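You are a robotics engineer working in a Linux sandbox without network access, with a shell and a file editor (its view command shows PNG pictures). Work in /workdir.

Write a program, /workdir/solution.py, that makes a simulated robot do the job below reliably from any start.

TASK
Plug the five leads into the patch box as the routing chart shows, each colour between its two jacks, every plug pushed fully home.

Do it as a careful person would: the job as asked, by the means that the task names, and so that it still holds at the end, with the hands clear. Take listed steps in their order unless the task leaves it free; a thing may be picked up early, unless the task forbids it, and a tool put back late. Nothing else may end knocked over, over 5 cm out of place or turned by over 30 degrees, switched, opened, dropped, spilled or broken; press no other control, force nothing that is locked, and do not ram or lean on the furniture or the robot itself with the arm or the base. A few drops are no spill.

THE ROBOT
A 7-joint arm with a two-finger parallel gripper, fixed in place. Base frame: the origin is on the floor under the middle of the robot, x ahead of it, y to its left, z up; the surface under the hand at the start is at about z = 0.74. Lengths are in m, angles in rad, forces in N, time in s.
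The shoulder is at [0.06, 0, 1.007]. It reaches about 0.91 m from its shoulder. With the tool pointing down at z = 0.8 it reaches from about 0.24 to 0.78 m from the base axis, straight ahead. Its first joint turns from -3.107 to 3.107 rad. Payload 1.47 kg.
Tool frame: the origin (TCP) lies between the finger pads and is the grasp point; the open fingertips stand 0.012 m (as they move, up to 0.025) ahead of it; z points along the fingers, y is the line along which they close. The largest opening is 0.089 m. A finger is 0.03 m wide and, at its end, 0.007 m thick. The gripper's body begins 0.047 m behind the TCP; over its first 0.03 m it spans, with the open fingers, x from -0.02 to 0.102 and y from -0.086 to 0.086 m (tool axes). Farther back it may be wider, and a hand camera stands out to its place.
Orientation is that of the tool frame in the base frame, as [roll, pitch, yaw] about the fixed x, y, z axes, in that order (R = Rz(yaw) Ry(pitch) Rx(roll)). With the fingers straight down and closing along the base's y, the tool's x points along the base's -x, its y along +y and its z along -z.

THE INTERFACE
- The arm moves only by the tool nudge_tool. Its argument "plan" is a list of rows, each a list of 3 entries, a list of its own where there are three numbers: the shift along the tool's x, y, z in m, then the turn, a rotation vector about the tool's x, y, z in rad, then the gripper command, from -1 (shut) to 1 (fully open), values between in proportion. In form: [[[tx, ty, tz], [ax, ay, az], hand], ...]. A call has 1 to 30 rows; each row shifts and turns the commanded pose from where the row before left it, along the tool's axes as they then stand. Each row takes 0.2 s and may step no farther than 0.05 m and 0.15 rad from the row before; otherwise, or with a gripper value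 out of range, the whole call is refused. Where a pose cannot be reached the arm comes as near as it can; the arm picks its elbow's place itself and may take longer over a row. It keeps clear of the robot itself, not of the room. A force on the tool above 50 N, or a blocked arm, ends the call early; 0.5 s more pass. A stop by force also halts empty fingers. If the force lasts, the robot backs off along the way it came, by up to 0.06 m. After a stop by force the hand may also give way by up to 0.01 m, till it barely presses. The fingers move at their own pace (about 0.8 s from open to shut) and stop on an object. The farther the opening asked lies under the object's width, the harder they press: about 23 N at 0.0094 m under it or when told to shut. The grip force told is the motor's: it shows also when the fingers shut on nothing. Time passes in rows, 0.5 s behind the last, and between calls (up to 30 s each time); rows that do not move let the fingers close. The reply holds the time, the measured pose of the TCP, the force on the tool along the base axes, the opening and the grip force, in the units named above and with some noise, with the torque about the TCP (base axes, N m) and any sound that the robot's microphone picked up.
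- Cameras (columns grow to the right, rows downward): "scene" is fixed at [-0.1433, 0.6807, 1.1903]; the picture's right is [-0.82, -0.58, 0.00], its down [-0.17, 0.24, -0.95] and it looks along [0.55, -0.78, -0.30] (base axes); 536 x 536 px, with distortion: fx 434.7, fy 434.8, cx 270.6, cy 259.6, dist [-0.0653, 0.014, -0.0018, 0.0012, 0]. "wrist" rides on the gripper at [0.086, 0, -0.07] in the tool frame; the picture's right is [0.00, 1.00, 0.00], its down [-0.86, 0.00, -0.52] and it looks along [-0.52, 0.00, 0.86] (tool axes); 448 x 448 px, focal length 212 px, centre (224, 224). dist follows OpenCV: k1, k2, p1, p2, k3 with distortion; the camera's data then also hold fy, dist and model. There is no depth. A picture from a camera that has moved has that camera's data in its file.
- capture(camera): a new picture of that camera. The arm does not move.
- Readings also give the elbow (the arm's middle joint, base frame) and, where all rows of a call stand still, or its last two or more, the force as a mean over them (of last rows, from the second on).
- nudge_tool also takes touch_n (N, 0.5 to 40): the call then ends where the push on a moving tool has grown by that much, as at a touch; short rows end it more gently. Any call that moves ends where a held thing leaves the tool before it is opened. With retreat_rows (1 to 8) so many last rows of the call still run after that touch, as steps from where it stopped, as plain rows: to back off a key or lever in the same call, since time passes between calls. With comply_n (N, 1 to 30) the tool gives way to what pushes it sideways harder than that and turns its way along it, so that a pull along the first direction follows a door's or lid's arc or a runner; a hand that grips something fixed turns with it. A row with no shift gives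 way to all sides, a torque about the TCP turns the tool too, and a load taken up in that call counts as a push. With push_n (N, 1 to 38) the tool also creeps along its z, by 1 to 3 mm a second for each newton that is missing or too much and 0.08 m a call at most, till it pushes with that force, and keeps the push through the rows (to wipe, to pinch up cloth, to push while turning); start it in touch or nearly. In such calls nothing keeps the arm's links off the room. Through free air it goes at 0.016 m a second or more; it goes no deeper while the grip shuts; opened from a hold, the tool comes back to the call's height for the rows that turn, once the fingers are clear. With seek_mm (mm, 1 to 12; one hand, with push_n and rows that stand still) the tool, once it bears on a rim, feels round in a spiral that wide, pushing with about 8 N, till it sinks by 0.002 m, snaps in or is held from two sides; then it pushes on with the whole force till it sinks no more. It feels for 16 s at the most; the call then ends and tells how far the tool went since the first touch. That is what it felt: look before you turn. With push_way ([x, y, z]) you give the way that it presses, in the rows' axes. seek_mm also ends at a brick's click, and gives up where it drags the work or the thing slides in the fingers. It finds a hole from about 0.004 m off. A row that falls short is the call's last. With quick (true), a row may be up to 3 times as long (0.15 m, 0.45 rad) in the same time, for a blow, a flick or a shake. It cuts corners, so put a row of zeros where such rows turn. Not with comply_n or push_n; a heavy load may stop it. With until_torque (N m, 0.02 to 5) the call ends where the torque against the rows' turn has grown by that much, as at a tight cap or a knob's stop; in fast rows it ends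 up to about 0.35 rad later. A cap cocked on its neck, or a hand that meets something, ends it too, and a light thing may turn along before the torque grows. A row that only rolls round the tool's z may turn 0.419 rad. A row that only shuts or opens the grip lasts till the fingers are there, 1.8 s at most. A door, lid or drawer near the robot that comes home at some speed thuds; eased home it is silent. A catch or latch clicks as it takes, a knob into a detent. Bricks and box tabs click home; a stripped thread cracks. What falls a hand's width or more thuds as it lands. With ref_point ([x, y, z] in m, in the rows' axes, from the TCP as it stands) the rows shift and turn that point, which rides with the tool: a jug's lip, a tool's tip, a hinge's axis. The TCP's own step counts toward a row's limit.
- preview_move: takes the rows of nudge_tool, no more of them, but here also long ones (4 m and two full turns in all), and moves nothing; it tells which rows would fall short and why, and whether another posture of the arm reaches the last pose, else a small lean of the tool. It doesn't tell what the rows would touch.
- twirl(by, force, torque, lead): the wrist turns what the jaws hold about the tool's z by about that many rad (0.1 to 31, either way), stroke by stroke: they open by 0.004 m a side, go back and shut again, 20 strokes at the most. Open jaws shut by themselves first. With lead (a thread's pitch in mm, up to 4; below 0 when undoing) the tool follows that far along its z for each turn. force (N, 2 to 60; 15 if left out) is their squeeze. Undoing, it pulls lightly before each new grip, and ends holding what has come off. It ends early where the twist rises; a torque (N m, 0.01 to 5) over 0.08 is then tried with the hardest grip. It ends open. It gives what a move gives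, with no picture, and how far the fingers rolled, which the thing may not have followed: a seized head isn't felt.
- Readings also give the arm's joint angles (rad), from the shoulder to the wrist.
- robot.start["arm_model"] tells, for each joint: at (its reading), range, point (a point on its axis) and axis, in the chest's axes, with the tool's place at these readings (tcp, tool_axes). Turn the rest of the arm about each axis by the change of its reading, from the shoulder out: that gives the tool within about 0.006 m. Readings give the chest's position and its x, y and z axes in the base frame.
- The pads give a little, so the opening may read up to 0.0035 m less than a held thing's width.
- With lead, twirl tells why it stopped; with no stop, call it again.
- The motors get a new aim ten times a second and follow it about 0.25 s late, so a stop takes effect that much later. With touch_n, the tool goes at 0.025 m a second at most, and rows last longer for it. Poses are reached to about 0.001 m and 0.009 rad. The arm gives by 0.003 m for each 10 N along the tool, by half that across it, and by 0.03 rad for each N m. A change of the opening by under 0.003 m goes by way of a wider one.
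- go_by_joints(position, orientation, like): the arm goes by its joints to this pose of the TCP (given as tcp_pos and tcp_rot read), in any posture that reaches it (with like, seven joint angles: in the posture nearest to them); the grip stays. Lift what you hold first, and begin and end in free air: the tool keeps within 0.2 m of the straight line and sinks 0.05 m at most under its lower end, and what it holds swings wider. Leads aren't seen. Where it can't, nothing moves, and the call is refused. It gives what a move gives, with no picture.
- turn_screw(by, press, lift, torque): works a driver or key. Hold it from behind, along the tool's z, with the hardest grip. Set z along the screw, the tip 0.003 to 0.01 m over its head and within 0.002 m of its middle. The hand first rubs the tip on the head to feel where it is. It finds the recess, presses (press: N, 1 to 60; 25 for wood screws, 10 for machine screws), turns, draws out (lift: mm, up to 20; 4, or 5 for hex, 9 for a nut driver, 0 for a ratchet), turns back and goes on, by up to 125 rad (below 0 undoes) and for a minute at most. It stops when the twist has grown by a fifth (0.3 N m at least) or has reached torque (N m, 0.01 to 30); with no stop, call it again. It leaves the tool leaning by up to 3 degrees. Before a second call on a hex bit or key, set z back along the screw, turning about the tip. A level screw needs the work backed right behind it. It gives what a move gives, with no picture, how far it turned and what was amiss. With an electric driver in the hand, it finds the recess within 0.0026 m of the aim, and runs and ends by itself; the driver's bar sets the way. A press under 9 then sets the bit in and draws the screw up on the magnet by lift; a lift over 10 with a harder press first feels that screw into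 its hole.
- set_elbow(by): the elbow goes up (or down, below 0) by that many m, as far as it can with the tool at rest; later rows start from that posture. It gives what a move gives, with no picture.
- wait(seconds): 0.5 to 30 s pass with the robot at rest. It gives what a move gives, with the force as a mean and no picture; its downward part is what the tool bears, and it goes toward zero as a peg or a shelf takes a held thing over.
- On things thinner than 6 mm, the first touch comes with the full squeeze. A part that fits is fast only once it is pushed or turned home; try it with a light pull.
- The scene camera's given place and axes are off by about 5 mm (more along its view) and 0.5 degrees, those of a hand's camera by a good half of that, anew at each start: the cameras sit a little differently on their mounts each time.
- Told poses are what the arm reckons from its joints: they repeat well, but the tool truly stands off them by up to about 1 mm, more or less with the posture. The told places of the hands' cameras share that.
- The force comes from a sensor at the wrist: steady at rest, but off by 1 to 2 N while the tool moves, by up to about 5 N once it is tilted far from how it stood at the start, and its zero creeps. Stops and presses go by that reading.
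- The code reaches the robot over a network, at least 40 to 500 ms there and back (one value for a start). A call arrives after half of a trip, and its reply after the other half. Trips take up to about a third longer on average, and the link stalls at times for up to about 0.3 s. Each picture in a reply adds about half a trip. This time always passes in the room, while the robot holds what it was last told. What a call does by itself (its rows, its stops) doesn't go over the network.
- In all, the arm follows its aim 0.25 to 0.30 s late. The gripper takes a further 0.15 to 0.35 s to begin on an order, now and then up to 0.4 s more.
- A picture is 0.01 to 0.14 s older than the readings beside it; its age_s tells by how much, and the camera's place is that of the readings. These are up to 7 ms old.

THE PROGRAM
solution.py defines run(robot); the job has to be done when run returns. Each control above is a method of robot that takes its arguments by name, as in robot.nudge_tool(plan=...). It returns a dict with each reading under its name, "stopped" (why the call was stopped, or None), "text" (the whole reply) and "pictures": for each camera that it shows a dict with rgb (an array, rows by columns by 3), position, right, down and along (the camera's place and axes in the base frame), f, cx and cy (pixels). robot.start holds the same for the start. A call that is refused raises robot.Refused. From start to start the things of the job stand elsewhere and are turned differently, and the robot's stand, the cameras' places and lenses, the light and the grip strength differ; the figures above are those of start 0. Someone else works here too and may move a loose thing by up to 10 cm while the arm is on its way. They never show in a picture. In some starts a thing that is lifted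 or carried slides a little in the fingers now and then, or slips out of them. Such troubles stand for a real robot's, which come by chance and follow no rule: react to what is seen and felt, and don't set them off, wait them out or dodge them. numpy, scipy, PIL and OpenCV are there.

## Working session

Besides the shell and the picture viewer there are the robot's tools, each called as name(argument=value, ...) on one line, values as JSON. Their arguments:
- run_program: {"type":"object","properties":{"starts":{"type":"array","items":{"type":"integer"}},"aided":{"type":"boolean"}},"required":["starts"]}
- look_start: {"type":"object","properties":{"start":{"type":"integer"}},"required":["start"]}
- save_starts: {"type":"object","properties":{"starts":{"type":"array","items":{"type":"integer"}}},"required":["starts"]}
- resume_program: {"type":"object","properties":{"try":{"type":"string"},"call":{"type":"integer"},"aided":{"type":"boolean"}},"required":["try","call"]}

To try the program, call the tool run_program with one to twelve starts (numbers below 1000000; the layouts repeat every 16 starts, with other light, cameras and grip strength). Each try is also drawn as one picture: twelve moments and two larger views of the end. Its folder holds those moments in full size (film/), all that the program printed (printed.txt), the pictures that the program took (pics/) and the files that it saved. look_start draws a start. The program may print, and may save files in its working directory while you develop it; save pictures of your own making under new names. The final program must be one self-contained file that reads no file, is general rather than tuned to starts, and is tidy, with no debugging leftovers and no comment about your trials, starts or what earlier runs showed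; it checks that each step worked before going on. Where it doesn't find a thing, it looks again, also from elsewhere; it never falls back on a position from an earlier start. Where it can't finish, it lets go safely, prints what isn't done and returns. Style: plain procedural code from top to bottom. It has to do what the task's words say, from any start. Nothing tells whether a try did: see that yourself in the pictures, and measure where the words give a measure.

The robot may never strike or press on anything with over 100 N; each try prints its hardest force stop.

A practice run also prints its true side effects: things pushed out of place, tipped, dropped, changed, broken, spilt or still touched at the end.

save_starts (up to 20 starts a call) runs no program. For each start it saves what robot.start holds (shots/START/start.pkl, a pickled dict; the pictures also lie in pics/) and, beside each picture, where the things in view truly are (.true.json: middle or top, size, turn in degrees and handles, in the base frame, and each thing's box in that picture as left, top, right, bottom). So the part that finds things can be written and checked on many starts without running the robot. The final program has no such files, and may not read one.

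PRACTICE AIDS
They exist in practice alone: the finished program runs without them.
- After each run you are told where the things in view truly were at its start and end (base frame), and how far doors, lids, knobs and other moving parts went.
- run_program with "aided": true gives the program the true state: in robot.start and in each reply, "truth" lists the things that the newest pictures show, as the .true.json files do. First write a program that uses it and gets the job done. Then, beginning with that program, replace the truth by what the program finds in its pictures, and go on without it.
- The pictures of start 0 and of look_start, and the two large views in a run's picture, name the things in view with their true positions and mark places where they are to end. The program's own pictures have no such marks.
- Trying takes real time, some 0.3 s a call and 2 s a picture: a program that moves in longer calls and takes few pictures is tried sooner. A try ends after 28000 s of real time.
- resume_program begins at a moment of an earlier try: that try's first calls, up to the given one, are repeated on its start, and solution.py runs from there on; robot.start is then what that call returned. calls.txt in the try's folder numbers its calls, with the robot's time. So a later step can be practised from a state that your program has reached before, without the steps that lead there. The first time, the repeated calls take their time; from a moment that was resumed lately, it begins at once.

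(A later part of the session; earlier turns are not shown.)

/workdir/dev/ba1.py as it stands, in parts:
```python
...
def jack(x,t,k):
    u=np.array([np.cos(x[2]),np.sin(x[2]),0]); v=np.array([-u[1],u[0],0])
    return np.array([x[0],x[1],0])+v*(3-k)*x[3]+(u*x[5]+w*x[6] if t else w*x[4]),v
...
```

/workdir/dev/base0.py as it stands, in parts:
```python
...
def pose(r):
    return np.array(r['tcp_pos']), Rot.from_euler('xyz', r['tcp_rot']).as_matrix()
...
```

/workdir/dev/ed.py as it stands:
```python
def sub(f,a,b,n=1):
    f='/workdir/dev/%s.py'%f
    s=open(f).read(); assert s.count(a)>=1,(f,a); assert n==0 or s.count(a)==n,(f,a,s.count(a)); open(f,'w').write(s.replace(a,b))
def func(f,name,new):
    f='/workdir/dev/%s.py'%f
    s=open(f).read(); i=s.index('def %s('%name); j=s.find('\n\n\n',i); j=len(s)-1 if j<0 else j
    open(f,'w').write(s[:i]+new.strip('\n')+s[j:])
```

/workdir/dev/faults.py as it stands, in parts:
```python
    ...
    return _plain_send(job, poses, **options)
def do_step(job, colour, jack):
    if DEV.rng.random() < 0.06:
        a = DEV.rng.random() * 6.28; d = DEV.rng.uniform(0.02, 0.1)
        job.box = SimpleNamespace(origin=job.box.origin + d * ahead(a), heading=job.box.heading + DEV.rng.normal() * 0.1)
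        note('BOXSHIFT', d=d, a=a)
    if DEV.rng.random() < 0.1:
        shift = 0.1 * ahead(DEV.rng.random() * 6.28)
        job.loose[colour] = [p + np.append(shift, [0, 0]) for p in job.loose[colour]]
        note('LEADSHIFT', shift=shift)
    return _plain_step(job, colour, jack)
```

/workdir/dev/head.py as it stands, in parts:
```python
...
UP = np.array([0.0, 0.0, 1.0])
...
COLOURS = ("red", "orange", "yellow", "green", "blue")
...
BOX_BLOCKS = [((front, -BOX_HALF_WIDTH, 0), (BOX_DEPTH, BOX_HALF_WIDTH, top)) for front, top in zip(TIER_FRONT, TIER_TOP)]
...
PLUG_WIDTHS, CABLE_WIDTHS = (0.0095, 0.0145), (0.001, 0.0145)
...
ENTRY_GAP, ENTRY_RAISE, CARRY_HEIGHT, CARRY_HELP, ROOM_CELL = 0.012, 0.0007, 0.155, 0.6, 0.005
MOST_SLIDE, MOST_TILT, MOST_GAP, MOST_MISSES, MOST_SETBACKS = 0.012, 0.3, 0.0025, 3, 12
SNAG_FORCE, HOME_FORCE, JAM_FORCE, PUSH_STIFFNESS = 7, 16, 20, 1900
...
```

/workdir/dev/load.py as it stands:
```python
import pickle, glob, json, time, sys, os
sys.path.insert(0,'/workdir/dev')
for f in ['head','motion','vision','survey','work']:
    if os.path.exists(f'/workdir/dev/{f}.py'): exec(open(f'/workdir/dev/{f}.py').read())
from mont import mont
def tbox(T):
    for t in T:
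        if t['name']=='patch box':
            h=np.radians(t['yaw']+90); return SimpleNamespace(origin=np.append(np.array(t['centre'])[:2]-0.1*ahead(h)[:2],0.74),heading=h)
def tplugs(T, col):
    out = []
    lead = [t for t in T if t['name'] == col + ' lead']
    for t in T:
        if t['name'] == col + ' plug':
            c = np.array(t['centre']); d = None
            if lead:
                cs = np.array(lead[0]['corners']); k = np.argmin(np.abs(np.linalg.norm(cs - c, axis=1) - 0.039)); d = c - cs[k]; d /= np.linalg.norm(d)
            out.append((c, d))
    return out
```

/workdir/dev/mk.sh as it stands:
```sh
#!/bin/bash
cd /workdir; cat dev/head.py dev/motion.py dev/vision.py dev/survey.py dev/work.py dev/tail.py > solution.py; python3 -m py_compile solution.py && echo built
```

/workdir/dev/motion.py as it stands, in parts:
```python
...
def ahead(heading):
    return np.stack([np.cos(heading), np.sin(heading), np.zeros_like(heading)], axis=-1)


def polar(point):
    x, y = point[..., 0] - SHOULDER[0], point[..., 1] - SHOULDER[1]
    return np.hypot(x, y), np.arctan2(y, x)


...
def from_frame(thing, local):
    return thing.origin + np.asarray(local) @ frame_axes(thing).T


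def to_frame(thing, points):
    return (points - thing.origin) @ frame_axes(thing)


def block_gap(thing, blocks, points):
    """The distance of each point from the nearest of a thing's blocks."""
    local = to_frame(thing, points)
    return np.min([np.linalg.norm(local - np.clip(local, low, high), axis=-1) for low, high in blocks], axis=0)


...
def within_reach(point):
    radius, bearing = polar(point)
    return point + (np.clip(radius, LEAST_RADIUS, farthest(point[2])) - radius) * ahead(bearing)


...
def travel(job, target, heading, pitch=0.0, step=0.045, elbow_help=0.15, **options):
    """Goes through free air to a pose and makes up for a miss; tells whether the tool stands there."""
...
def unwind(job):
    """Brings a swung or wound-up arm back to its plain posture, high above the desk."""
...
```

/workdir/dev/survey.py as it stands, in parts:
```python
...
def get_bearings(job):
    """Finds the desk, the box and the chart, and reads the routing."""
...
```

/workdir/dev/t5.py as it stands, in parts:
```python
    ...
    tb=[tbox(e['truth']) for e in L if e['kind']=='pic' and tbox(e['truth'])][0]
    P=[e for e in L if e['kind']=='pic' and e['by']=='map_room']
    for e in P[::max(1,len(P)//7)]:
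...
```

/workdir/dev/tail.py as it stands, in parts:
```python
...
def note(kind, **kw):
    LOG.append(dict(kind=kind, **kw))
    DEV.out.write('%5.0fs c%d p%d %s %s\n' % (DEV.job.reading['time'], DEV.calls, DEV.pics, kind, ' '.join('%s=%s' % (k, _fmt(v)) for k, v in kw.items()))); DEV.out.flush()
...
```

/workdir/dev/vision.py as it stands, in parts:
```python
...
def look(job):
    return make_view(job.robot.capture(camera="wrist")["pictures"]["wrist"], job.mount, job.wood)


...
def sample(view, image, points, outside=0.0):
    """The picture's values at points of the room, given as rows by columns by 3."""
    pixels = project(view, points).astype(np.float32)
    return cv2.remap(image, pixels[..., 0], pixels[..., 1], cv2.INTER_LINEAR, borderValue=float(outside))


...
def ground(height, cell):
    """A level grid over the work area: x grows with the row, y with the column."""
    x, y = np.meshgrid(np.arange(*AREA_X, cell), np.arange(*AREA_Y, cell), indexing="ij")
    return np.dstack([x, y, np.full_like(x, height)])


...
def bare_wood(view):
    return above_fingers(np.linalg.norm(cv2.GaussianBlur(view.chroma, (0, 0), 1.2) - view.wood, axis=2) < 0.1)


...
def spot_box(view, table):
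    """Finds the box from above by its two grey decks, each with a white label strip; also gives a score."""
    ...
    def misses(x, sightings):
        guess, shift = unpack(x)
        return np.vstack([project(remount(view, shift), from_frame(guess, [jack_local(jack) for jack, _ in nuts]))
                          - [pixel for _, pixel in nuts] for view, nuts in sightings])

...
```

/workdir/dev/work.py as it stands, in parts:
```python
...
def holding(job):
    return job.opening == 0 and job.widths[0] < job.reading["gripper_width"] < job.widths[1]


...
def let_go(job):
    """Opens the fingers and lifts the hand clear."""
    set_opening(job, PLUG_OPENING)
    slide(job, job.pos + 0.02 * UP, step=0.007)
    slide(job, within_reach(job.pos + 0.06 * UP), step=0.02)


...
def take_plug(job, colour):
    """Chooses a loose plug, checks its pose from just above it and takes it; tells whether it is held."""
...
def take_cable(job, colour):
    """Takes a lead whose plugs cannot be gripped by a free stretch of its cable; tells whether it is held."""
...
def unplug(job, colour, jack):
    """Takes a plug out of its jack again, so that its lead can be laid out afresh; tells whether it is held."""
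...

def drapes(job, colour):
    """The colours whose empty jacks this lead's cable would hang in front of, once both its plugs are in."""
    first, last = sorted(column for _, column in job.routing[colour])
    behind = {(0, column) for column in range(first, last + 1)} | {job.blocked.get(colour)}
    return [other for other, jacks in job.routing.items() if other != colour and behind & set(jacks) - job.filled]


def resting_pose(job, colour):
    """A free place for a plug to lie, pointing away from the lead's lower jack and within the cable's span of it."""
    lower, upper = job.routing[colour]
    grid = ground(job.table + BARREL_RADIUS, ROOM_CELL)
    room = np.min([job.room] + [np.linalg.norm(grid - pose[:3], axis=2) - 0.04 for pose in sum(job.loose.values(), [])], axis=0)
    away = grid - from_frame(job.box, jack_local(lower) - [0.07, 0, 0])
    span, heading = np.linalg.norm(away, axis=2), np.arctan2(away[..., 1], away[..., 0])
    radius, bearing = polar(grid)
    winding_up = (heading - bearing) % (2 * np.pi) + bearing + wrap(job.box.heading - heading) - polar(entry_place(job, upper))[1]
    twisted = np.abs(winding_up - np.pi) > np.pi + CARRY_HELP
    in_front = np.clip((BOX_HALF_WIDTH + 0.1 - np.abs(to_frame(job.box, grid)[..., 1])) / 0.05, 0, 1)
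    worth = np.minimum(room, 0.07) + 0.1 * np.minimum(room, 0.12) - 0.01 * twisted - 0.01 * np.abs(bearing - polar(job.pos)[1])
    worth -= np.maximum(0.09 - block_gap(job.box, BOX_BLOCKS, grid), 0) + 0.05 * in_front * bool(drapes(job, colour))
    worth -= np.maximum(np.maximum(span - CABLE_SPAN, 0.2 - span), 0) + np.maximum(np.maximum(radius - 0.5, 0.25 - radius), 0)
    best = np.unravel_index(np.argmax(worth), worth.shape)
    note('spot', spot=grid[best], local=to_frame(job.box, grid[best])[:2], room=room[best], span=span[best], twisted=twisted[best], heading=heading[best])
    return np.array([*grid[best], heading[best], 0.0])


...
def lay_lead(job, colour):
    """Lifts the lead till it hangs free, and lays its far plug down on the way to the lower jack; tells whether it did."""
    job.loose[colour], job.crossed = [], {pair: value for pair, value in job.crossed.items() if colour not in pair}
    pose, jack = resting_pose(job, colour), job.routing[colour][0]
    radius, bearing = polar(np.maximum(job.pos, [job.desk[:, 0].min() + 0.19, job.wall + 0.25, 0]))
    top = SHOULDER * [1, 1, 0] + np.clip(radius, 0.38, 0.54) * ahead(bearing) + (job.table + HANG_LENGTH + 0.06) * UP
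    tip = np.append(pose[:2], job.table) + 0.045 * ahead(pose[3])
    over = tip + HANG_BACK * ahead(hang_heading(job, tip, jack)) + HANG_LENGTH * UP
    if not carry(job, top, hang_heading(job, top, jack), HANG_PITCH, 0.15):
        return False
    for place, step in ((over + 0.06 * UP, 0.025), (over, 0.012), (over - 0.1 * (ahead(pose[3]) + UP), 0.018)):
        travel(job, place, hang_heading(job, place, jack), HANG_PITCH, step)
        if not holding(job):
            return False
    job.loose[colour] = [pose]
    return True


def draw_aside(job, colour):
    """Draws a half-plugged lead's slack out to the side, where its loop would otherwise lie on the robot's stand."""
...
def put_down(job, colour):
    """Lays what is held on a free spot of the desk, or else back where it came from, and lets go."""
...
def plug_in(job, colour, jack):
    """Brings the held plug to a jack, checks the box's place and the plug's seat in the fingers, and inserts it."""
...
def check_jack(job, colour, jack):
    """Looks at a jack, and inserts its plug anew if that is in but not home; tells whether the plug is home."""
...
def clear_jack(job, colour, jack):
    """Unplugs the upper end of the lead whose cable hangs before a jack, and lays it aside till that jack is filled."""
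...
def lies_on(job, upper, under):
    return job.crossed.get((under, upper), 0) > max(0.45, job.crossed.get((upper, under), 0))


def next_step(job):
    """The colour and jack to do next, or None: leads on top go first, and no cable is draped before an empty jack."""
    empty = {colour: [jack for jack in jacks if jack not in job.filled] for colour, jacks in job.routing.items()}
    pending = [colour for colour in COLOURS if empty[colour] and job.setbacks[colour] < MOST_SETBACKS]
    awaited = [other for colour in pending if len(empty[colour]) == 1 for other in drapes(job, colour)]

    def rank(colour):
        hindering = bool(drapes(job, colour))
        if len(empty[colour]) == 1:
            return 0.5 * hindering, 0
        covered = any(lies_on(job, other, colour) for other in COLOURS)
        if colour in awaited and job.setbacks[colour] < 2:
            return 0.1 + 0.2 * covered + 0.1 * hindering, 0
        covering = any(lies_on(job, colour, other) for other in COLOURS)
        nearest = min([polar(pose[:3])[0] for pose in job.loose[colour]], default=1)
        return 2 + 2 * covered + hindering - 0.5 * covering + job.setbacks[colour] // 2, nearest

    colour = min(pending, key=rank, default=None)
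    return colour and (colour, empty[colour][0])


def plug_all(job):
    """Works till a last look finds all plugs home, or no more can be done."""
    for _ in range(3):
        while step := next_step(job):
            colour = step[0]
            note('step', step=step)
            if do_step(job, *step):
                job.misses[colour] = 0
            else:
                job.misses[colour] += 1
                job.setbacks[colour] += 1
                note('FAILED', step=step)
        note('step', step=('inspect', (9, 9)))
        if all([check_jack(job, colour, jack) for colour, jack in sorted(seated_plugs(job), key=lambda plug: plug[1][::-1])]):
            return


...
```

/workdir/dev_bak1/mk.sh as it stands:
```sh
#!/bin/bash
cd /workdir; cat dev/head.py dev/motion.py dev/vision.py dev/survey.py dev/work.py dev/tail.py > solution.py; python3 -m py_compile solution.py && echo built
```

```bash
cd /workdir && cat dev/x1.py && cat dev/brief.py dev/final.py dev/land.py && ls runs | tail -30
```

```text
def _run(robot):
    job = restore(robot, '020_start280', 65); job.opening = 0.0
    pose = np.array([0.285, 0.115, 0.7472, 1.3489, 0.0]); jack = (0, 5)
    tip = np.append(pose[:2], job.table) + 0.045 * ahead(pose[3])
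    over = tip + HANG_BACK * ahead(hang_heading(job, tip, jack)) + HANG_LENGTH * UP
    for place, step in ((over + 0.06 * UP, 0.025), (over + 0.015 * UP, 0.012), (over - 0.012 * UP, 0.001), (over - 0.1 * (ahead(pose[3]) + UP), 0.018)):
        travel(job, place, hang_heading(job, place, jack), HANG_PITCH, step)
        r = robot.capture(camera='scene')
        print([t['centre'] for t in r['truth'] if t['name'] == 'yellow plug' and t['centre'][2] < 1.1])
    carry(job, above(job, entry_place(job, jack)), job.box.heading)
    r = robot.capture(camera='scene')
    print([t['centre'] for t in r['truth'] if t['name'] == 'yellow plug'])
import sys,re,glob
quiet=len(sys.argv)>2
for d in sorted(glob.glob('/workdir/runs/'+sys.argv[1]+'*')):
    out=[]; line=''; nseek=0
    for l in open(d+'/out.txt'):
        l=l.rstrip(); m=re.match(r'\s*(\d+)s c(\d+) p(\d+) (\S+) (.*)',l)
        if not m: line+='\n  !! '+l[:200]; continue
        t,c,p,k,rest=m.groups()
        g=lambda n:(re.search(n+r'=(\[[^\]]*\]|\([^)]*\)|\S+)',rest) or [0,''])[1]
        mm=lambda n:'%.1f'%(1e3*float(g(n))) if g(n)!='None' else 'NONE'
        if k=='step': out.append(line); line='%ss c%s p%s %s'%(t,c,p,rest[6:-1].replace(' ',''))
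        elif k=='table': line+=' table '+g('z')
        elif k=='choose':
            if g('effort')!='0': line+=' EFFORT'+g('effort')
        elif k=='take': line+=' take%.2f'%float(g('flat_score'))
        elif k=='grip':
            if abs(float(g('above')))>0.001 or not 0.012<float(g('width'))<0.0135: line+=' GRIP a%s w%s'%(mm('above'),mm('width'))
        elif k=='spot': line+=' spot%s r%s%s'%(str([round(x,2) for x in eval(g('local'))]).replace(' ',''),g('room')[:5],' TW' if g('twisted')=='True' else '')
        elif k=='boxcheck': line+=' box%s+%s'%(g('agreeing'),g('plugs'))
        elif k=='inhand':
            line+=(' HAND' if abs(float(g('slid')))>0.004 or abs(float(g('tilt')))>4 else ' h')+'%.0f/%.0f'%(1e3*float(g('slid')),float(g('tilt')))
        elif k in('push1','seek'): line+=' %s %s'%(k,mm('short')); nseek+=k=='seek'
        elif k=='push2': line+=' p2(%s s%s %.0fN)'%(mm('short'),g('snaps'),float(g('force')))
        elif k=='seated': line+=' seat'+mm('gap')
        elif k=='STOP' and 'it sank' in rest: pass
        else: line+='\n      c%s p%s %s %s'%(c,p,k,rest[:150])
    out.append(line)
    print('==',d.split('/')[-1],'end %ss c%s p%s seeks %d'%(t,c,p,nseek),open(d+'/printed.txt').read().strip()[:150].replace('\n',' | '))
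    for o in out:
        if not quiet or re.search(r'[A-Z]{4}|!!|sound',o): print(o)
exec(open('/workdir/dev/load.py').read())
for pat in sys.argv[1:]:
  for run in sorted(glob.glob('/workdir/runs/'+pat+'*')):
    L,job=pickle.load(open(run+'/log.pkl','rb'))
    P=[e for e in L if e['kind']=='pic' and e['truth']]
    tb=[tbox(e['truth']) for e in P if tbox(e['truth'])]; first,tb=tb[0],tb[-1]
    out=[]
    for c,jacks in job.routing.items():
        for j in jacks:
            want=from_frame(tb,jack_local(j)-[0.0105,0,0]); best=None
            for e in P[::-1][:14]:
                cand=[np.array(t['centre']) for t in e['truth'] if t['name']==c+' plug' and np.linalg.norm(np.array(t['centre'])-want)<0.03]
                if cand: best=cand[0]; break
            out.append('%s%d %s'%(c[0],j[0],'??' if best is None else '%.1f'%(-1e3*(to_frame(tb,best)[0]-to_frame(tb,want)[0]))))
    print(run[-12:],'box moved %.1f mm'%(1e3*np.linalg.norm(tb.origin-first.origin)),' '.join(out))
exec(open('/workdir/dev/load.py').read())
np.set_printoptions(precision=0,suppress=True)
for run in sorted(sum([glob.glob('/workdir/runs/'+a+'*') for a in sys.argv[1:]],[])):
    L,job=pickle.load(open(run+'/log.pkl','rb')); line=run[-3:]; spots={}
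    for e in L:
        if e['kind']=='step': col,jack=e['step']
        if e['kind']=='pic': last=e
        if e['kind']=='spot': spots[col]=e
        if e['kind']=='take' and jack[0]==1 and col in spots:
            s=spots.pop(col); f=e['flat']; d=f[:2]-s['spot'][:2]; h=s['heading']
            line+=' | %s [%d,%d] d(%d,%d,%d°)%s'%(col[0],100*s['local'][0],100*s['local'][1],1e3*d@ahead(h)[:2],1e3*d@ahead(h+np.pi/2)[:2],np.degrees(wrap(f[3]-h)),'T' if s['twisted'] else '')
    print(line)
013_start247
013_start249
013_start250
013_start251
014_start256
014_start258
014_start261
014_start264
014_start265
014_start267
014_start268
014_start269
014_start270
014_start271
015_start264
016_start261
017_start264
018_start256
019_start256
020_start272
020_start273
020_start275
020_start276
020_start277
020_start279
020_start280
020_start282
021_start280
022_start280
023_start280
```

```bash
cd /workdir && cp -r dev dev_bak2 && python3 - <<'EOF'
exec(open('dev/ed.py').read())
sub('work','''    for place, step in ((over + 0.06 * UP, 0.025), (over, 0.012), (over - 0.1 * (ahead(pose[3]) + UP), 0.018)):
''','''    # Grazing the desk slowly stops the far plug from swinging; the slanting descent then tips it over, pin outward.
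    for place, step in ((over + 0.06 * UP, 0.022), (over + 0.015 * UP, 0.012), (over - 0.012 * UP, 0.001),
                        (over - 0.1 * (ahead(pose[3]) + UP), 0.018)):
''')
func('work','map_room','''
def look_over_box(job):
    place = within_reach(from_frame(job.box, [0.0, -0.04, 0.42]))
    travel(job, place, polar(place)[1] + 0.3)
    return look(job)


def take_stock(job):
    """Looks down on the desk, finds the box anew if it has moved, and notes how much bare wood there is round each spot."""
    unwind(job)
    view = look_over_box(job)
    box, score = spot_box(view, job.table)
    note('stock', score=score, shift=to_frame(job.box, box.origin) if box else None, turn=box.heading - job.box.heading if box else None)
    moved = score > 0.6 and (np.linalg.norm(box.origin - job.box.origin) > 0.015 or abs(box.heading - job.box.heading) > 0.06)
    if moved or job.lost:
        note('BEARINGS', moved=moved)
        get_bearings(job)
        view = look_over_box(job)
    grid = ground(job.table, ROOM_CELL)
    bare = (sample(view, bare_wood(view), grid) > 0.7) & (block_gap(job.box, BOX_BLOCKS, grid) > 0)
    job.room = cv2.distanceTransform(bare.astype(np.uint8), cv2.DIST_L2, 5) * ROOM_CELL
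''')
func('work','drapes','''
def drapes(job, colour):
    """The colours whose empty jacks this lead's cable would hang in front of, once both its plugs are in."""
    (_, lower), (_, upper) = job.routing[colour]
    first, last = sorted((lower + np.sign(lower - upper), upper))
    behind = {(0, column) for column in range(first, last + 1)} | {job.blocked.get(colour)}
    return [other for other, jacks in job.routing.items() if other != colour and behind & set(jacks) - job.filled]
''')
sub('work','''    room = np.min([job.room] + [np.linalg.norm(grid - pose[:3], axis=2) - 0.04 for pose in sum(job.loose.values(), [])], axis=0)
''','''    taken = [pose[:3] for poses in job.loose.values() for pose in poses] + job.shunned
    room = np.min([job.room] + [np.linalg.norm(grid - place, axis=2) - 0.04 for place in taken], axis=0)
''')
sub('work','np.maximum(radius - 0.5, 0.25 - radius), 0)','np.maximum(radius - 0.5, 0.27 - radius), 0)')
func('work','do_step','''
def do_step(job, colour, jack):
    """Fetches a plug of the colour and plugs it into the jack; tells whether it is in."""
    take_stock(job)
    if job.jammed == jack:
        job.jammed = None
        clear_jack(job, colour, jack)
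    anchors = [other for other in job.routing[colour] if other in job.filled]
    afresh = job.misses[colour] >= MOST_MISSES
    if afresh:
        job.shunned += [pose[:3] for pose in job.loose[colour]]
        jack, job.misses[colour] = job.routing[colour][0], 0
        held = unplug(job, colour, anchors[0]) if anchors else take_cable(job, colour)
    else:
        held = take_plug(job, colour)
    if not held:
        return False
    look(job)  # dev
    if anchors and not afresh:
        draw_aside(job, colour)
        plug_in(job, colour, jack)
    else:
        job.misses[colour] = 0
        if lay_lead(job, colour) and job.widths == PLUG_WIDTHS:
            plug_in(job, colour, jack)
    if holding(job):
        put_down(job, colour)
        return False
    if job.opening == 0:
        let_go(job)
    check_jack(job, colour, jack)
    return jack in job.filled
''')
func('work','next_step','''
def next_step(job):
    """The colour and jack to do next, or None: leads on top go first, and no cable is draped before an empty jack."""
    empty = {colour: [jack for jack in jacks if jack not in job.filled] for colour, jacks in job.routing.items()}
    pending = [colour for colour in COLOURS if empty[colour] and job.setbacks[colour] < MOST_SETBACKS]
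    awaited = [other for colour in pending if len(empty[colour]) == 1 for other in drapes(job, colour)]
    awaited += [other for colour in awaited for other in COLOURS if lies_on(job, other, colour)]

    def rank(colour):
        if len(empty[colour]) == 1:
            return bool(drapes(job, colour)), 0
        covered = any(lies_on(job, other, colour) for other in COLOURS)
        nearest = min([polar(pose[:3])[0] for pose in job.loose[colour]], default=1)
        if colour in awaited and job.setbacks[colour] < MOST_SETBACKS / 2:
            return 0.1 + 0.2 * covered, nearest
        return 2 + 2 * covered + job.setbacks[colour] // 2, nearest

    colour = min(pending, key=rank, default=None)
    return colour and (colour, empty[colour][0])
''')
sub('work','''        note('step', step=('inspect', (9, 9)))
''','''        note('step', step=('inspect', (9, 9)))
        take_stock(job)
''')
sub('head','0.0025, 3, 12','0.0025, 3, 16')
EOF
sed -i "s/        elif k=='table':/        elif k=='stock':\n            if float(g('score'))<0.62: line+=' LOWSTOCK'+g('score')\n        elif k=='table':/" dev/brief.py
bash dev/mk.sh; grep -n "map_room" dev/*.py
```

```text
built
dev/t5.py:5:    P=[e for e in L if e['kind']=='pic' and e['by']=='map_room']
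```

run_program(starts=[288,289,290,291,292,293,294,295], aided=true)

```text
start 288: the program ran to its end; ended at 940 s after 407 calls; force stops 0; side effects: none; picture: runs/024_start288/film.png
truly, at the start (base frame, m): blue lead middle [0.479, -0.317, 0.742]; blue plug middle [0.47, -0.171, 0.746], turned -6.0 degrees; blue plug middle [0.509, -0.179, 0.746], turned 174.0 degrees; orange lead middle [0.301, -0.177, 0.743]; orange plug middle [0.278, -0.046, 0.746], turned -158.0 degrees; orange plug middle [0.316, -0.033, 0.746], turned -148.0 degrees; green lead middle [0.586, -0.329, 0.745]; green plug middle [0.588, -0.188, 0.746], turned 177.0 degrees; green plug middle [0.633, -0.197, 0.746], turned 155.0 degrees; red lead middle [0.334, -0.296, 0.742]; red plug middle [0.322, -0.153, 0.747], turned -10.0 degrees; red plug middle [0.361, -0.155, 0.746], turned -157.0 degrees; yellow lead middle [0.41, -0.334, 0.742]; yellow plug middle [0.392, -0.191, 0.746], turned -169.0 degrees; yellow plug middle [0.432, -0.192, 0.746], turned -136.0 degrees; patch box middle [0.499, 0.074, 0.792], turned -93.0 degrees
truly, at the end (base frame, m): blue lead middle [0.327, 0.13, 0.787]; blue plug middle [0.391, 0.128, 0.766], turned 95.0 degrees; blue plug middle [0.476, 0.219, 0.818], turned -93.0 degrees; orange lead middle [0.325, 0.15, 0.791]; orange plug middle [0.396, 0.224, 0.766], turned -96.0 degrees; orange plug middle [0.473, 0.172, 0.818], turned -94.0 degrees; green lead middle [0.33, 0.03, 0.781]; green plug middle [0.386, 0.032, 0.766], turned 87.0 degrees; green plug middle [0.471, 0.124, 0.818], turned 87.0 degrees; red lead middle [0.314, 0.118, 0.786]; red plug middle [0.393, 0.176, 0.766], turned -108.0 degrees; red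 plug middle [0.468, 0.076, 0.818], turned -96.0 degrees; yellow lead middle [0.302, -0.039, 0.767]; yellow plug middle [0.383, -0.016, 0.766], turned -103.0 degrees; yellow plug middle [0.46, -0.068, 0.818], turned -93.0 degrees; patch box middle [0.499, 0.074, 0.792], turned -93.0 degrees
All five leads are plugged in.

start 289: the program ran to its end; ended at 986 s after 395 calls; force stops 0; side effects: none; picture: runs/024_start289/film.png
truly, at the start (base frame, m): blue lead middle [0.592, -0.313, 0.742]; blue plug middle [0.572, -0.171, 0.746], turned -10.0 degrees; blue plug middle [0.612, -0.171, 0.746], turned -5.0 degrees; orange lead middle [0.312, -0.335, 0.742]; orange plug middle [0.328, -0.193, 0.746], turned 170.0 degrees; orange plug middle [0.366, -0.203, 0.746], turned -166.0 degrees; green lead middle [0.693, -0.29, 0.742]; green plug middle [0.69, -0.147, 0.746], turned -14.0 degrees; green plug middle [0.73, -0.152, 0.746], turned -178.0 degrees; red lead middle [0.395, -0.335, 0.742]; red plug middle [0.417, -0.194, 0.746], turned -23.0 degrees; red plug middle [0.455, -0.205, 0.746], turned -171.0 degrees; yellow lead middle [0.525, -0.3, 0.742]; yellow plug middle [0.502, -0.159, 0.746], turned -174.0 degrees; yellow plug middle [0.542, -0.158, 0.746], turned -143.0 degrees
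truly, at the end (base frame, m): blue lead middle [0.39, 0.261, 0.776]; blue plug middle [0.539, 0.293, 0.818], turned 113.0 degrees; blue plug middle [0.472, 0.188, 0.766], turned -83.0 degrees; orange lead middle [0.383, 0.217, 0.766]; orange plug middle [0.459, 0.283, 0.766], turned -131.0 degrees; orange plug middle [0.545, 0.246, 0.818], turned 109.0 degrees; green lead middle [0.424, 0.084, 0.778]; green plug middle [0.484, 0.092, 0.766], turned -83.0 degrees; green plug middle [0.551, 0.198, 0.818], turned -82.0 degrees; red lead middle [0.408, 0.138, 0.773]; red plug middle [0.466, 0.235, 0.766], turned -83.0 degrees; red plug middle [0.557, 0.15, 0.818], turned 102.0 degrees; yellow lead middle [0.407, 0.021, 0.765]; yellow plug middle [0.49, 0.045, 0.766], turned -89.0 degrees; yellow plug middle [0.576, 0.008, 0.818], turned -83.0 degrees; patch box middle [0.588, 0.154, 0.792], turned -83.0 degrees
All five leads are plugged in.

start 290: the program ran to its end; ended at 904 s after 406 calls; force stops 0; side effects: none; picture: runs/024_start290/film.png
truly, at the start (base frame, m): blue lead middle [0.545, -0.397, 0.742]; blue plug middle [0.524, -0.258, 0.746], turned -1.0 degrees; blue plug middle [0.564, -0.256, 0.746], turned 0.0 degrees; orange lead middle [0.311, -0.297, 0.742]; orange plug middle [0.296, -0.155, 0.746], turned -177.0 degrees; orange plug middle [0.336, -0.156, 0.746], turned -147.0 degrees; green lead middle [0.672, -0.374, 0.742]; green plug middle [0.681, -0.231, 0.746], turned -19.0 degrees; green plug middle [0.72, -0.239, 0.746], turned 177.0 degrees; red lead middle [0.396, -0.373, 0.742]; red plug middle [0.374, -0.231, 0.746], turned -5.0 degrees; red plug middle [0.414, -0.23, 0.746], turned -153.0 degrees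; yellow lead middle [0.483, -0.395, 0.742]; yellow plug middle [0.45, -0.255, 0.746], turned -166.0 degrees; yellow plug middle [0.49, -0.251, 0.746], turned -118.0 degrees
truly, at the end (base frame, m): blue lead middle [0.338, 0.151, 0.784]; blue plug middle [0.489, 0.18, 0.818], turned -89.0 degrees; blue plug middle [0.421, 0.075, 0.766], turned -85.0 degrees; orange lead middle [0.344, 0.174, 0.792]; orange plug middle [0.409, 0.17, 0.766], turned -85.0 degrees; orange plug middle [0.495, 0.132, 0.818], turned 104.0 degrees; green lead middle [0.372, -0.028, 0.778]; green plug middle [0.434, -0.021, 0.766], turned -99.0 degrees; green plug middle [0.501, 0.084, 0.818], turned -83.0 degrees; red lead middle [0.355, 0.116, 0.781]; red plug middle [0.415, 0.122, 0.766], turned -83.0 degrees; red plug middle [0.507, 0.037, 0.818], turned 97.0 degrees; yellow lead middle [0.357, -0.088, 0.765]; yellow plug middle [0.44, -0.068, 0.766], turned -86.0 degrees; yellow plug middle [0.525, -0.106, 0.818], turned -84.0 degrees; patch box middle [0.538, 0.041, 0.792], turned -83.0 degrees
All five leads are plugged in.

start 291: the program ran to its end; ended at 1211 s after 514 calls; force stops 0; side effects: none; picture: runs/024_start291/film.png
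truly, at the start (base frame, m): blue lead middle [0.503, -0.25, 0.742]; blue plug middle [0.474, -0.109, 0.746], turned -5.0 degrees; blue plug middle [0.514, -0.107, 0.746], turned -3.0 degrees; orange lead middle [0.236, -0.296, 0.742]; orange plug middle [0.235, -0.152, 0.746], turned 174.0 degrees; orange plug middle [0.275, -0.158, 0.746], turned -25.0 degrees; green lead middle [0.64, -0.279, 0.742]; green plug middle [0.589, -0.145, 0.746], turned 6.0 degrees; green plug middle [0.628, -0.136, 0.746], turned -158.0 degrees; red lead middle [0.25, -0.184, 0.747]; red plug middle [0.265, -0.047, 0.746], turned 179.0 degrees; red plug middle [0.308, -0.053, 0.746], turned 154.0 degrees; yellow lead middle [0.394, -0.248, 0.742]; yellow plug middle [0.393, -0.105, 0.746], turned 178.0 degrees; yellow plug middle [0.433, -0.11, 0.746], turned -152.0 degrees
truly, at the end (base frame, m): blue lead middle [0.307, 0.301, 0.772]; blue plug middle [0.369, 0.207, 0.766], turned -111.0 degrees; blue plug middle [0.461, 0.292, 0.818], turned -101.0 degrees; orange lead middle [0.302, 0.241, 0.77]; orange plug middle [0.455, 0.244, 0.818], turned 83.0 degrees; orange plug middle [0.381, 0.302, 0.766], turned -103.0 degrees; green lead middle [0.288, 0.132, 0.777]; green plug middle [0.357, 0.111, 0.766], turned -99.0 degrees; green plug middle [0.449, 0.196, 0.818], turned -97.0 degrees; red lead middle [0.302, 0.25, 0.774]; red plug middle [0.375, 0.254, 0.766], turned 82.0 degrees; red plug middle [0.443, 0.149, 0.818], turned -98.0 degrees; yellow lead middle [0.365, 0.013, 0.814]; yellow plug middle [0.351, 0.063, 0.766], turned 83.0 degrees; yellow plug middle [0.425, 0.006, 0.818], turned 83.0 degrees; patch box middle [0.474, 0.145, 0.792], turned -97.0 degrees
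All five leads are plugged in.

start 292: the program ran to its end; ended at 1082 s after 423 calls; force stops 0; side effects: none; picture: runs/024_start292/film.png
truly, at the start (base frame, m): blue lead middle [0.475, -0.242, 0.742]; blue plug middle [0.473, -0.098, 0.746], turned -16.0 degrees; blue plug middle [0.513, -0.104, 0.746], turned -14.0 degrees; orange lead middle [0.223, -0.15, 0.742]; orange plug middle [0.245, -0.008, 0.746], turned 168.0 degrees; orange plug middle [0.284, -0.02, 0.746], turned -162.0 degrees; green lead middle [0.563, -0.305, 0.742]; green plug middle [0.552, -0.165, 0.746], turned -11.0 degrees; green plug middle [0.592, -0.17, 0.746], turned 176.0 degrees; red lead middle [0.342, -0.261, 0.742]; red plug middle [0.315, -0.12, 0.746], turned -8.0 degrees; red plug middle [0.355, -0.118, 0.746], turned -151.0 degrees; yellow lead middle [0.399, -0.252, 0.742]; yellow plug middle [0.389, -0.109, 0.746], turned -179.0 degrees; yellow plug middle [0.429, -0.112, 0.746], turned -169.0 degrees
truly, at the end (base frame, m): blue lead middle [0.321, 0.236, 0.785]; blue plug middle [0.389, 0.232, 0.766], turned 93.0 degrees; blue plug middle [0.471, 0.326, 0.818], turned -91.0 degrees; orange lead middle [0.325, 0.255, 0.766]; orange plug middle [0.47, 0.278, 0.818], turned -98.0 degrees; orange plug middle [0.391, 0.328, 0.766], turned 90.0 degrees; green lead middle [0.321, 0.149, 0.777]; green plug middle [0.387, 0.136, 0.766], turned 91.0 degrees; green plug middle [0.469, 0.23, 0.818], turned 90.0 degrees; red lead middle [0.318, 0.195, 0.78]; red plug middle [0.39, 0.28, 0.766], turned -96.0 degrees; red plug middle [0.468, 0.182, 0.818], turned -98.0 degrees; yellow lead middle [0.334, 0.048, 0.777]; yellow plug middle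 [0.386, 0.088, 0.766], turned -101.0 degrees; yellow plug middle [0.465, 0.038, 0.818], turned -91.0 degrees; patch box middle [0.499, 0.182, 0.792], turned -91.0 degrees
All five leads are plugged in.

start 293: the program ran to its end; ended at 876 s after 396 calls; force stops 0; side effects: none; picture: runs/024_start293/film.png
truly, at the start (base frame, m): blue lead middle [0.531, -0.371, 0.742]; blue plug middle [0.519, -0.228, 0.746], turned -13.0 degrees; blue plug middle [0.559, -0.23, 0.746], turned -12.0 degrees; orange lead middle [0.301, -0.294, 0.742]; orange plug middle [0.275, -0.153, 0.746], turned -173.0 degrees; orange plug middle [0.315, -0.151, 0.746], turned -143.0 degrees; green lead middle [0.762, -0.339, 0.742]; green plug middle [0.709, -0.206, 0.746], turned 7.0 degrees; green plug middle [0.747, -0.197, 0.746], turned -157.0 degrees; red lead middle [0.369, -0.346, 0.742]; red plug middle [0.356, -0.203, 0.746], turned -10.0 degrees; red plug middle [0.396, -0.205, 0.746], turned -154.0 degrees; yellow lead middle [0.461, -0.405, 0.743]; yellow plug middle [0.441, -0.265, 0.746], turned 174.0 degrees; yellow plug middle [0.481, -0.271, 0.746], turned 178.0 degrees
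truly, at the end (base frame, m): blue lead middle [0.31, 0.072, 0.775]; blue plug middle [0.369, 0.08, 0.766], turned -80.0 degrees; blue plug middle [0.43, 0.19, 0.818], turned 84.0 degrees; orange lead middle [0.276, 0.137, 0.765]; orange plug middle [0.439, 0.143, 0.818], turned 100.0 degrees; orange plug middle [0.351, 0.174, 0.766], turned -81.0 degrees; green lead middle [0.325, -0.03, 0.797]; green plug middle [0.389, -0.014, 0.766], turned -80.0 degrees; green plug middle [0.449, 0.096, 0.818], turned -81.0 degrees; red lead middle [0.291, 0.091, 0.775]; red plug middle [0.361, 0.127, 0.766], turned -79.0 degrees; red plug middle [0.458, 0.049, 0.818], turned 99.0 degrees; yellow lead middle [0.329, -0.103, 0.775]; yellow plug middle [0.398, -0.061, 0.766], turned -82.0 degrees; yellow plug middle [0.486, -0.093, 0.818], turned -78.0 degrees; patch box middle [0.488, 0.055, 0.792], turned -79.0 degrees
All five leads are plugged in.

start 294: the program ran to its end; ended at 1271 s after 511 calls; force stops 0; side effects: none; picture: runs/024_start294/film.png
truly, at the start (base frame, m): blue lead middle [0.558, -0.281, 0.742]; blue plug middle [0.524, -0.141, 0.746], turned -3.0 degrees; blue plug middle [0.563, -0.137, 0.746], turned 0.0 degrees; orange lead middle [0.344, -0.191, 0.744]; orange plug middle [0.282, -0.065, 0.746], turned -153.0 degrees; orange plug middle [0.319, -0.048, 0.746], turned -153.0 degrees; green lead middle [0.646, -0.29, 0.742]; green plug middle [0.652, -0.147, 0.746], turned -17.0 degrees; green plug middle [0.691, -0.154, 0.746], turned 179.0 degrees; red lead middle [0.39, -0.278, 0.742]; red plug middle [0.372, -0.135, 0.746], turned -8.0 degrees; red plug middle [0.412, -0.136, 0.746], turned -140.0 degrees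; yellow lead middle [0.46, -0.275, 0.742]; yellow plug middle [0.442, -0.133, 0.746], turned -172.0 degrees; yellow plug middle [0.482, -0.134, 0.746], turned -139.0 degrees; patch box middle [0.519, 0.133, 0.792], turned -85.0 degrees
truly, at the end (base frame, m): blue lead middle [0.32, 0.213, 0.776]; blue plug middle [0.404, 0.171, 0.766], turned -97.0 degrees; blue plug middle [0.475, 0.273, 0.818], turned -84.0 degrees; orange lead middle [0.351, 0.299, 0.762]; orange plug middle [0.395, 0.266, 0.766], turned 96.0 degrees; orange plug middle [0.479, 0.226, 0.818], turned 93.0 degrees; green lead middle [0.362, 0.06, 0.787]; green plug middle [0.413, 0.075, 0.766], turned -86.0 degrees; green plug middle [0.484, 0.178, 0.818], turned -78.0 degrees; red lead middle [0.339, 0.123, 0.776]; red plug middle [0.4, 0.218, 0.766], turned 99.0 degrees; red plug middle [0.488, 0.13, 0.818], turned -85.0 degrees; yellow lead middle [0.333, -0.012, 0.772]; yellow plug middle [0.417, 0.027, 0.766], turned -87.0 degrees; yellow plug middle [0.501, -0.013, 0.818], turned -85.0 degrees; patch box middle [0.519, 0.133, 0.792], turned -85.0 degrees
All five leads are plugged in.

start 295: the program ran to its end; ended at 908 s after 399 calls; force stops 0; side effects: none; picture: runs/024_start295/film.png
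truly, at the start (base frame, m): blue lead middle [0.502, -0.392, 0.742]; blue plug middle [0.472, -0.251, 0.746], turned -5.0 degrees; blue plug middle [0.512, -0.249, 0.746], turned -15.0 degrees; orange lead middle [0.258, -0.342, 0.742]; orange plug middle [0.242, -0.2, 0.746], turned -177.0 degrees; orange plug middle [0.282, -0.201, 0.746], turned -146.0 degrees; green lead middle [0.599, -0.305, 0.742]; green plug middle [0.604, -0.162, 0.746], turned -17.0 degrees; green plug middle [0.643, -0.169, 0.746], turned 179.0 degrees; red lead middle [0.337, -0.377, 0.742]; red plug middle [0.321, -0.235, 0.746], turned -8.0 degrees; red plug middle [0.361, -0.236, 0.746], turned -156.0 degrees; yellow lead middle [0.41, -0.374, 0.742]; yellow plug middle [0.398, -0.231, 0.746], turned -178.0 degrees; yellow plug middle [0.438, -0.233, 0.746], turned -148.0 degrees; patch box middle [0.445, 0.072, 0.792], turned -81.0 degrees
truly, at the end (base frame, m): blue lead middle [0.247, 0.114, 0.776]; blue plug middle [0.328, 0.101, 0.766], turned -85.0 degrees; blue plug middle [0.392, 0.209, 0.818], turned -80.0 degrees; orange lead middle [0.254, 0.215, 0.764]; orange plug middle [0.313, 0.196, 0.766], turned -82.0 degrees; orange plug middle [0.399, 0.161, 0.818], turned 94.0 degrees; green lead middle [0.296, -0.011, 0.784]; green plug middle [0.343, 0.006, 0.766], turned -85.0 degrees; green plug middle [0.407, 0.114, 0.818], turned -81.0 degrees; red lead middle [0.259, 0.129, 0.772]; red plug middle [0.32, 0.148, 0.766], turned -80.0 degrees; red plug middle [0.415, 0.067, 0.818], turned -80.0 degrees; yellow lead middle [0.268, -0.084, 0.768]; yellow plug middle [0.351, -0.041, 0.766], turned -82.0 degrees; yellow plug middle [0.438, -0.076, 0.818], turned -81.0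 degrees; patch box middle [0.445, 0.072, 0.792], turned -81.0 degrees
All five leads are plugged in.
```

```bash
cd /workdir && python3 dev/brief.py 024 q; python3 dev/final.py 024; python3 dev/land.py 024
```

```text
== 024_start288 end 928s c403 p90 seeks 4 All five leads are plugged in.
142s c63 p16 red,(0,1) take0.95 spot[-0.01,0.29] r0.071
      c81 p20 SHORT pos=(0.4875, 0.3884, 1.3152) why=: row 5 (row 5: joint 1 at its end (1 is at the shoulder); short by 0.012 m and 0.017 rad) joints allow a turn about 
      c82 p20 SHORT pos=(0.4859, 0.3905, 1.3157) why=: row 1 (row 1: joint 1 at its end (1 is at the shoulder); short by 0.004 m and 0.0 rad) joints allow a turn about th
      c83 p20 SHORT pos=(0.4841, 0.3933, 1.3156) why=: row 1 (row 1: joint 1 at its end (1 is at the shoulder); short by 0.007 m and 0.017 rad) joints allow a turn about  box9+1 h1/0 push1 11.1 p2(1.2 s0 9N) p2(-1.0 s1 12N) p2(-1.0 s1 17N) seat-1.5
== 024_start289 end 982s c393 p90 seeks 0 All five leads are plugged in.
== 024_start290 end 901s c404 p90 seeks 4 All five leads are plugged in.
36s c27 p9 orange,(0,0) take0.92 spot[0.01,0.33] r0.123 box9+0 HAND-0/4 push1 27.5 seek 11.0 p2(3.8 s0 12N) p2(1.0 s0 12N) p2(-1.2 s1 13N) p2(-1.7 s1 17N) seat-1.0
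141s c69 p16 red,(0,1) take0.93 spot[0.06,0.28] r0.068
      c88 p20 SHORT pos=(0.5405, 0.3421, 1.3181) why=: row 5 (row 5: joint 1 at its end (1 is at the shoulder); short by 0.011 m and 0.017 rad) joints allow a turn about 
      c89 p20 SHORT pos=(0.5368, 0.3497, 1.3169) why=: row 2 (row 2: joint 1 at its end (1 is at the shoulder); short by 0.009 m and 0.017 rad) joints allow a turn about 
      c90 p20 SHORT pos=(0.5348, 0.3534, 1.3164) why=: row 1 (row 1: joint 1 at its end (1 is at the shoulder); short by 0.003 m and 0.0 rad) joints allow a turn about th box9+1 h-0/1 push1 11.3 p2(1.5 s0 9N) p2(-0.8 s1 15N) p2(-0.9 s1 18N) seat-1.5
== 024_start291 end 1200s c510 p118 seeks 7 All five leads are plugged in.
430s c176 p37 red,(1,3) EFFORT1 take0.95 box8+4 h-3/-0 push1 16.6 seek -0.2 p2(-0.3 s0 14N) p2(-1.1 s1 15N) p2(-2.0 s1 17N) seat-1.5
975s c394 p85 inspect,(9,9) seatNONE seat-0.5 seat-1.5 seat-1.5 seat-0.5 seat-1.0 seat-2.0 seat-1.0 seat-1.5 seat3.5
      c423 p96 REPUSH gap=0.0035 push1 3.8 p2(3.2 s0 12N) p2(2.8 s0 18N) p2(2.6 s0 20N) p2(2.1 s0 21N)
      c429 p96 NOSNAP jack=(0, 5)
      c430 p96 sound what=: pop spot[0.14,-0.32] r0.119
      c430 p96 PUTDOWN pose=[0.475, -0.18, 0.7464, -0.9425, 0.0] seat-1.0
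1068s c441 p97 yellow,(0,5)
      c448 p99 CLEAR shares=((red, 0.0006), (orange, 0.0000), (green, 0.0047), (blue, 0.0000)) take0.91 box2+8 h-4/-1 push1 25.9 seek 6.5 p2(2.1 s1 12N) p2(0.8 s1 17N) seat-1.0
1158s c478 p105 inspect,(9,9) seatNONE seatNONE seat-0.5 seat-1.0 seat-1.5 seat-1.0 seat-1.0 seat-1.5 seat-1.0 seat-1.0 seat-0.5 seat-1.0
== 024_start292 end 1069s c419 p92 seeks 6 All five leads are plugged in.
139s c61 p16 red,(0,1) take0.93 spot[-0.16,0.28] r0.070
      c80 p20 SHORT pos=(0.3856, 0.4320, 1.3144) why=: row 7 (row 7: joint 1 at its end (1 is at the shoulder); short by 0.011 m and 0.017 rad) joints allow a turn about 
      c81 p20 SHORT pos=(0.3824, 0.4353, 1.3151) why=: row 1 (row 1: joint 1 at its end (1 is at the shoulder); short by 0.005 m and 0.017 rad) joints allow a turn about 
      c82 p20 SHORT pos=(0.3790, 0.4394, 1.3159) why=: row 1 (row 1: joint 1 at its end (1 is at the shoulder); short by 0.005 m and 0.0 rad) joints allow a turn about th
      c83 p20 SHORT pos=(0.3402, 0.4795, 1.3007) why=: row 7 (row 7: joint 1 at its end (1 is at the shoulder); short by 0.013 m and 0.017 rad) joints allow a turn about 
      c84 p20 SHORT pos=(0.3273, 0.4917, 1.2958) why=: row 3 (row 3: joint 1 at its end (1 is at the shoulder); short by 0.008 m and 0.017 rad) joints allow a turn about 
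      c85 p20 SHORT pos=(0.3151, 0.5010, 1.2929) why=: row 3 (row 3: joint 1 at its end (1 is at the shoulder); short by 0.013 m and 0.017 rad) joints allow a turn about  box9+1 h-2/1 push1 27.3 seek 4.7 p2(3.2 s0 11N) p2(0.1 s1 11N) p2(-1.0 s1 15N) p2(-1.1 s1 17N) seat-1.0
549s c214 p44 blue,(1,0) EFFORT1 take0.86 box3+5 h2/3 push1 28.2 seek 9.9 p2(1.2 s0 10N) p2(-0.9 s1 12N) p2(-1.5 s1 18N) seat-1.5
== 024_start293 end 873s c394 p90 seeks 2 All five leads are plugged in.
== 024_start294 end 1266s c508 p117 seeks 7 All five leads are plugged in.
272s c100 p23 orange,(1,1) EFFORT1 take0.96 box6+2 h0/0 push1 27.7 seek 5.7 p2(2.3 s0 13N) p2(0.2 s1 14N) p2(-0.8 s1 16N) p2(-1.1 s1 19N) seat-1.0
484s c187 p43 red,(1,3) take0.86 GRIP a10.5 w21.8
      c202 p46 FAILED step=(red, (1, 3))
515s c202 p46 red,(1,3) take0.86 GRIP a10.2 w21.1
      c218 p49 FAILED step=(red, (1, 3))
543s c218 p49 red,(1,3) EFFORT1 EFFORT2
      c243 p59 FAILED step=(red, (1, 3))
594s c243 p59 red,(1,3)
      c248 p60 UNPLUG jack=(0, 1)
      c253 p60 sound what=: pop spot[-0.1,0.33] r0.057 box8+2 h0/-1 push1 29.2 seek 2.6 p2(2.4 s0 12N) p2(0.0 s1 13N) p2(-0.3 s1 18N) seat-1.5
== 024_start295 end 905s c397 p90 seeks 3 All five leads are plugged in.
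250s c105 p23 orange,(1,1) take0.95
      c121 p27 ASIDE side=1.0000
      c123 p27 SHORT pos=(0.3242, 0.4753, 0.8634) why=: row 5 (row 5: joint 3, 7 at its end (1 is at the shoulder); short by 0.025 m and 0.105 rad) joints allow a turn abo
      c124 p27 SHORT pos=(0.3168, 0.4850, 0.8591) why=: row 2 (row 2: joint 3, 7 at its end (1 is at the shoulder); short by 0.023 m and 0.087 rad) joints allow a turn abo
      c125 p27 SHORT pos=(0.3089, 0.4966, 0.8543) why=: row 2 (row 2: joint 3, 7 at its end (1 is at the shoulder); short by 0.025 m and 0.105 rad) joints allow a turn abo
      c125 p27 SNAG pos=[0.3089, 0.4966, 0.8543] why=short
      c126 p27 SHORT pos=(0.3192, 0.4724, 0.8642) why=: row 2 (row 2: joint 3, 7 at its end (1 is at the shoulder); short by 0.031 m and 0.017 rad) joints allow a turn abo
      c126 p27 SNAG pos=[0.3192, 0.4724, 0.8642] why=short
      c127 p27 SHORT pos=(0.3274, 0.4562, 0.8711) why=: row 1 (row 1: joint 3, 7 at its end (1 is at the shoulder); short by 0.011 m and 0.017 rad) joints allow a turn abo
      c127 p27 SNAG pos=[0.3274, 0.4562, 0.8711] why=short box9+2 h-2/-0 push1 12.7 p2(1.3 s1 9N) p2(0.9 s1 18N) seat0.0
024_start288 box moved 0.0 mm r0 0.7 r1 0.6 o0 0.2 o1 0.6 y0 0.6 y1 1.0 g0 0.1 g1 0.1 b0 0.2 b1 0.1
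024_start289 box moved 0.0 mm r0 0.7 r1 0.8 o0 1.8 o1 1.0 y0 0.1 y1 -0.8 g0 0.3 g1 0.9 b0 0.5 b1 1.2
024_start290 box moved 0.0 mm r0 1.7 r1 0.8 o0 1.8 o1 1.1 y0 0.1 y1 0.3 g0 0.3 g1 1.0 b0 1.5 b1 1.2
024_start291 box moved 1.0 mm r0 1.0 r1 0.8 o0 0.9 o1 0.4 y0 1.6 y1 1.2 g0 1.5 g1 0.5 b0 1.3 b1 0.3
024_start292 box moved 0.0 mm r0 0.2 r1 0.5 o0 0.0 o1 0.2 y0 0.8 y1 1.0 g0 0.7 g1 0.3 b0 0.4 b1 0.0
024_start293 box moved 0.0 mm r0 0.4 r1 0.1 o0 1.3 o1 0.8 y0 -0.0 y1 -0.3 g0 -0.2 g1 -0.0 b0 1.5 b1 0.7
024_start294 box moved 0.0 mm r0 0.6 r1 0.6 o0 1.4 o1 1.2 y0 0.4 y1 0.2 g0 0.2 g1 0.4 b0 0.8 b1 1.1
024_start295 box moved 0.0 mm r0 1.1 r1 -0.1 o0 0.5 o1 1.0 y0 0.0 y1 -0.4 g0 0.6 g1 0.5 b0 0.5 b1 0.4
288 | o [-10,34] d(14,22,-3°) | r [-1,28] d(-27,27,-22°) | b [-8,-21] d(-4,6,23°) | y [-5,-29] d(3,-6,20°) | g [9,-32] d(-44,14,39°)
289 | o [-9,-16] d(-26,9,25°) | r [-10,28] d(-16,6,-30°) | b [-9,-16] d(-22,-27,27°) | y [-8,-29] d(2,1,43°) | g [2,-26] d(17,-1,16°)
290 | o [1,32] d(-50,43,-23°) | r [5,27] d(-12,-28,-52°) | b [-9,-17] d(-9,-22,32°) | y [-10,-29] d(-2,0,48°) | g [1,-28] d(3,-7,16°)
291 | o [-8,-5] d(-12,-19,27°) | r [-14,28] d(115,-3,-15°) | b [-3,-26] d(-7,10,23°) | y [15,-31] d(-5,-14,1°) | g [-1,-26] d(0,-4,14°)
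292 | o [-9,-6] d(-15,-22,27°) | r [-15,27] d(-20,20,-22°) | b [-6,-20] d(-3,-5,16°) | y [10,-27] d(-1,-4,13°) | g [0,-29] d(-10,-15,18°)
293 | o [4,32] d(16,-8,-21°) | r [-1,40] d(-7,-12,-18°) | b [0,-26] d(6,-4,9°) | y [-10,-29] d(0,-15,39°) | g [3,-30] d(-10,6,35°)
294 | o [-9,33] d(110,-89,-40°) | r [0,27] d(-41,37,-26°) | r [-10,33] d(-21,35,-32°) | b [-9,-15] d(4,-1,20°) | y [-6,-29] d(7,-6,22°) | g [7,-30] d(-22,8,35°)
295 | o [5,33] d(11,-13,-26°) | r [-3,39] d(-16,12,-25°) | b [-9,-19] d(6,-12,15°) | y [-9,-29] d(-4,0,39°) | g [6,-32] d(-1,-6,13°)
```

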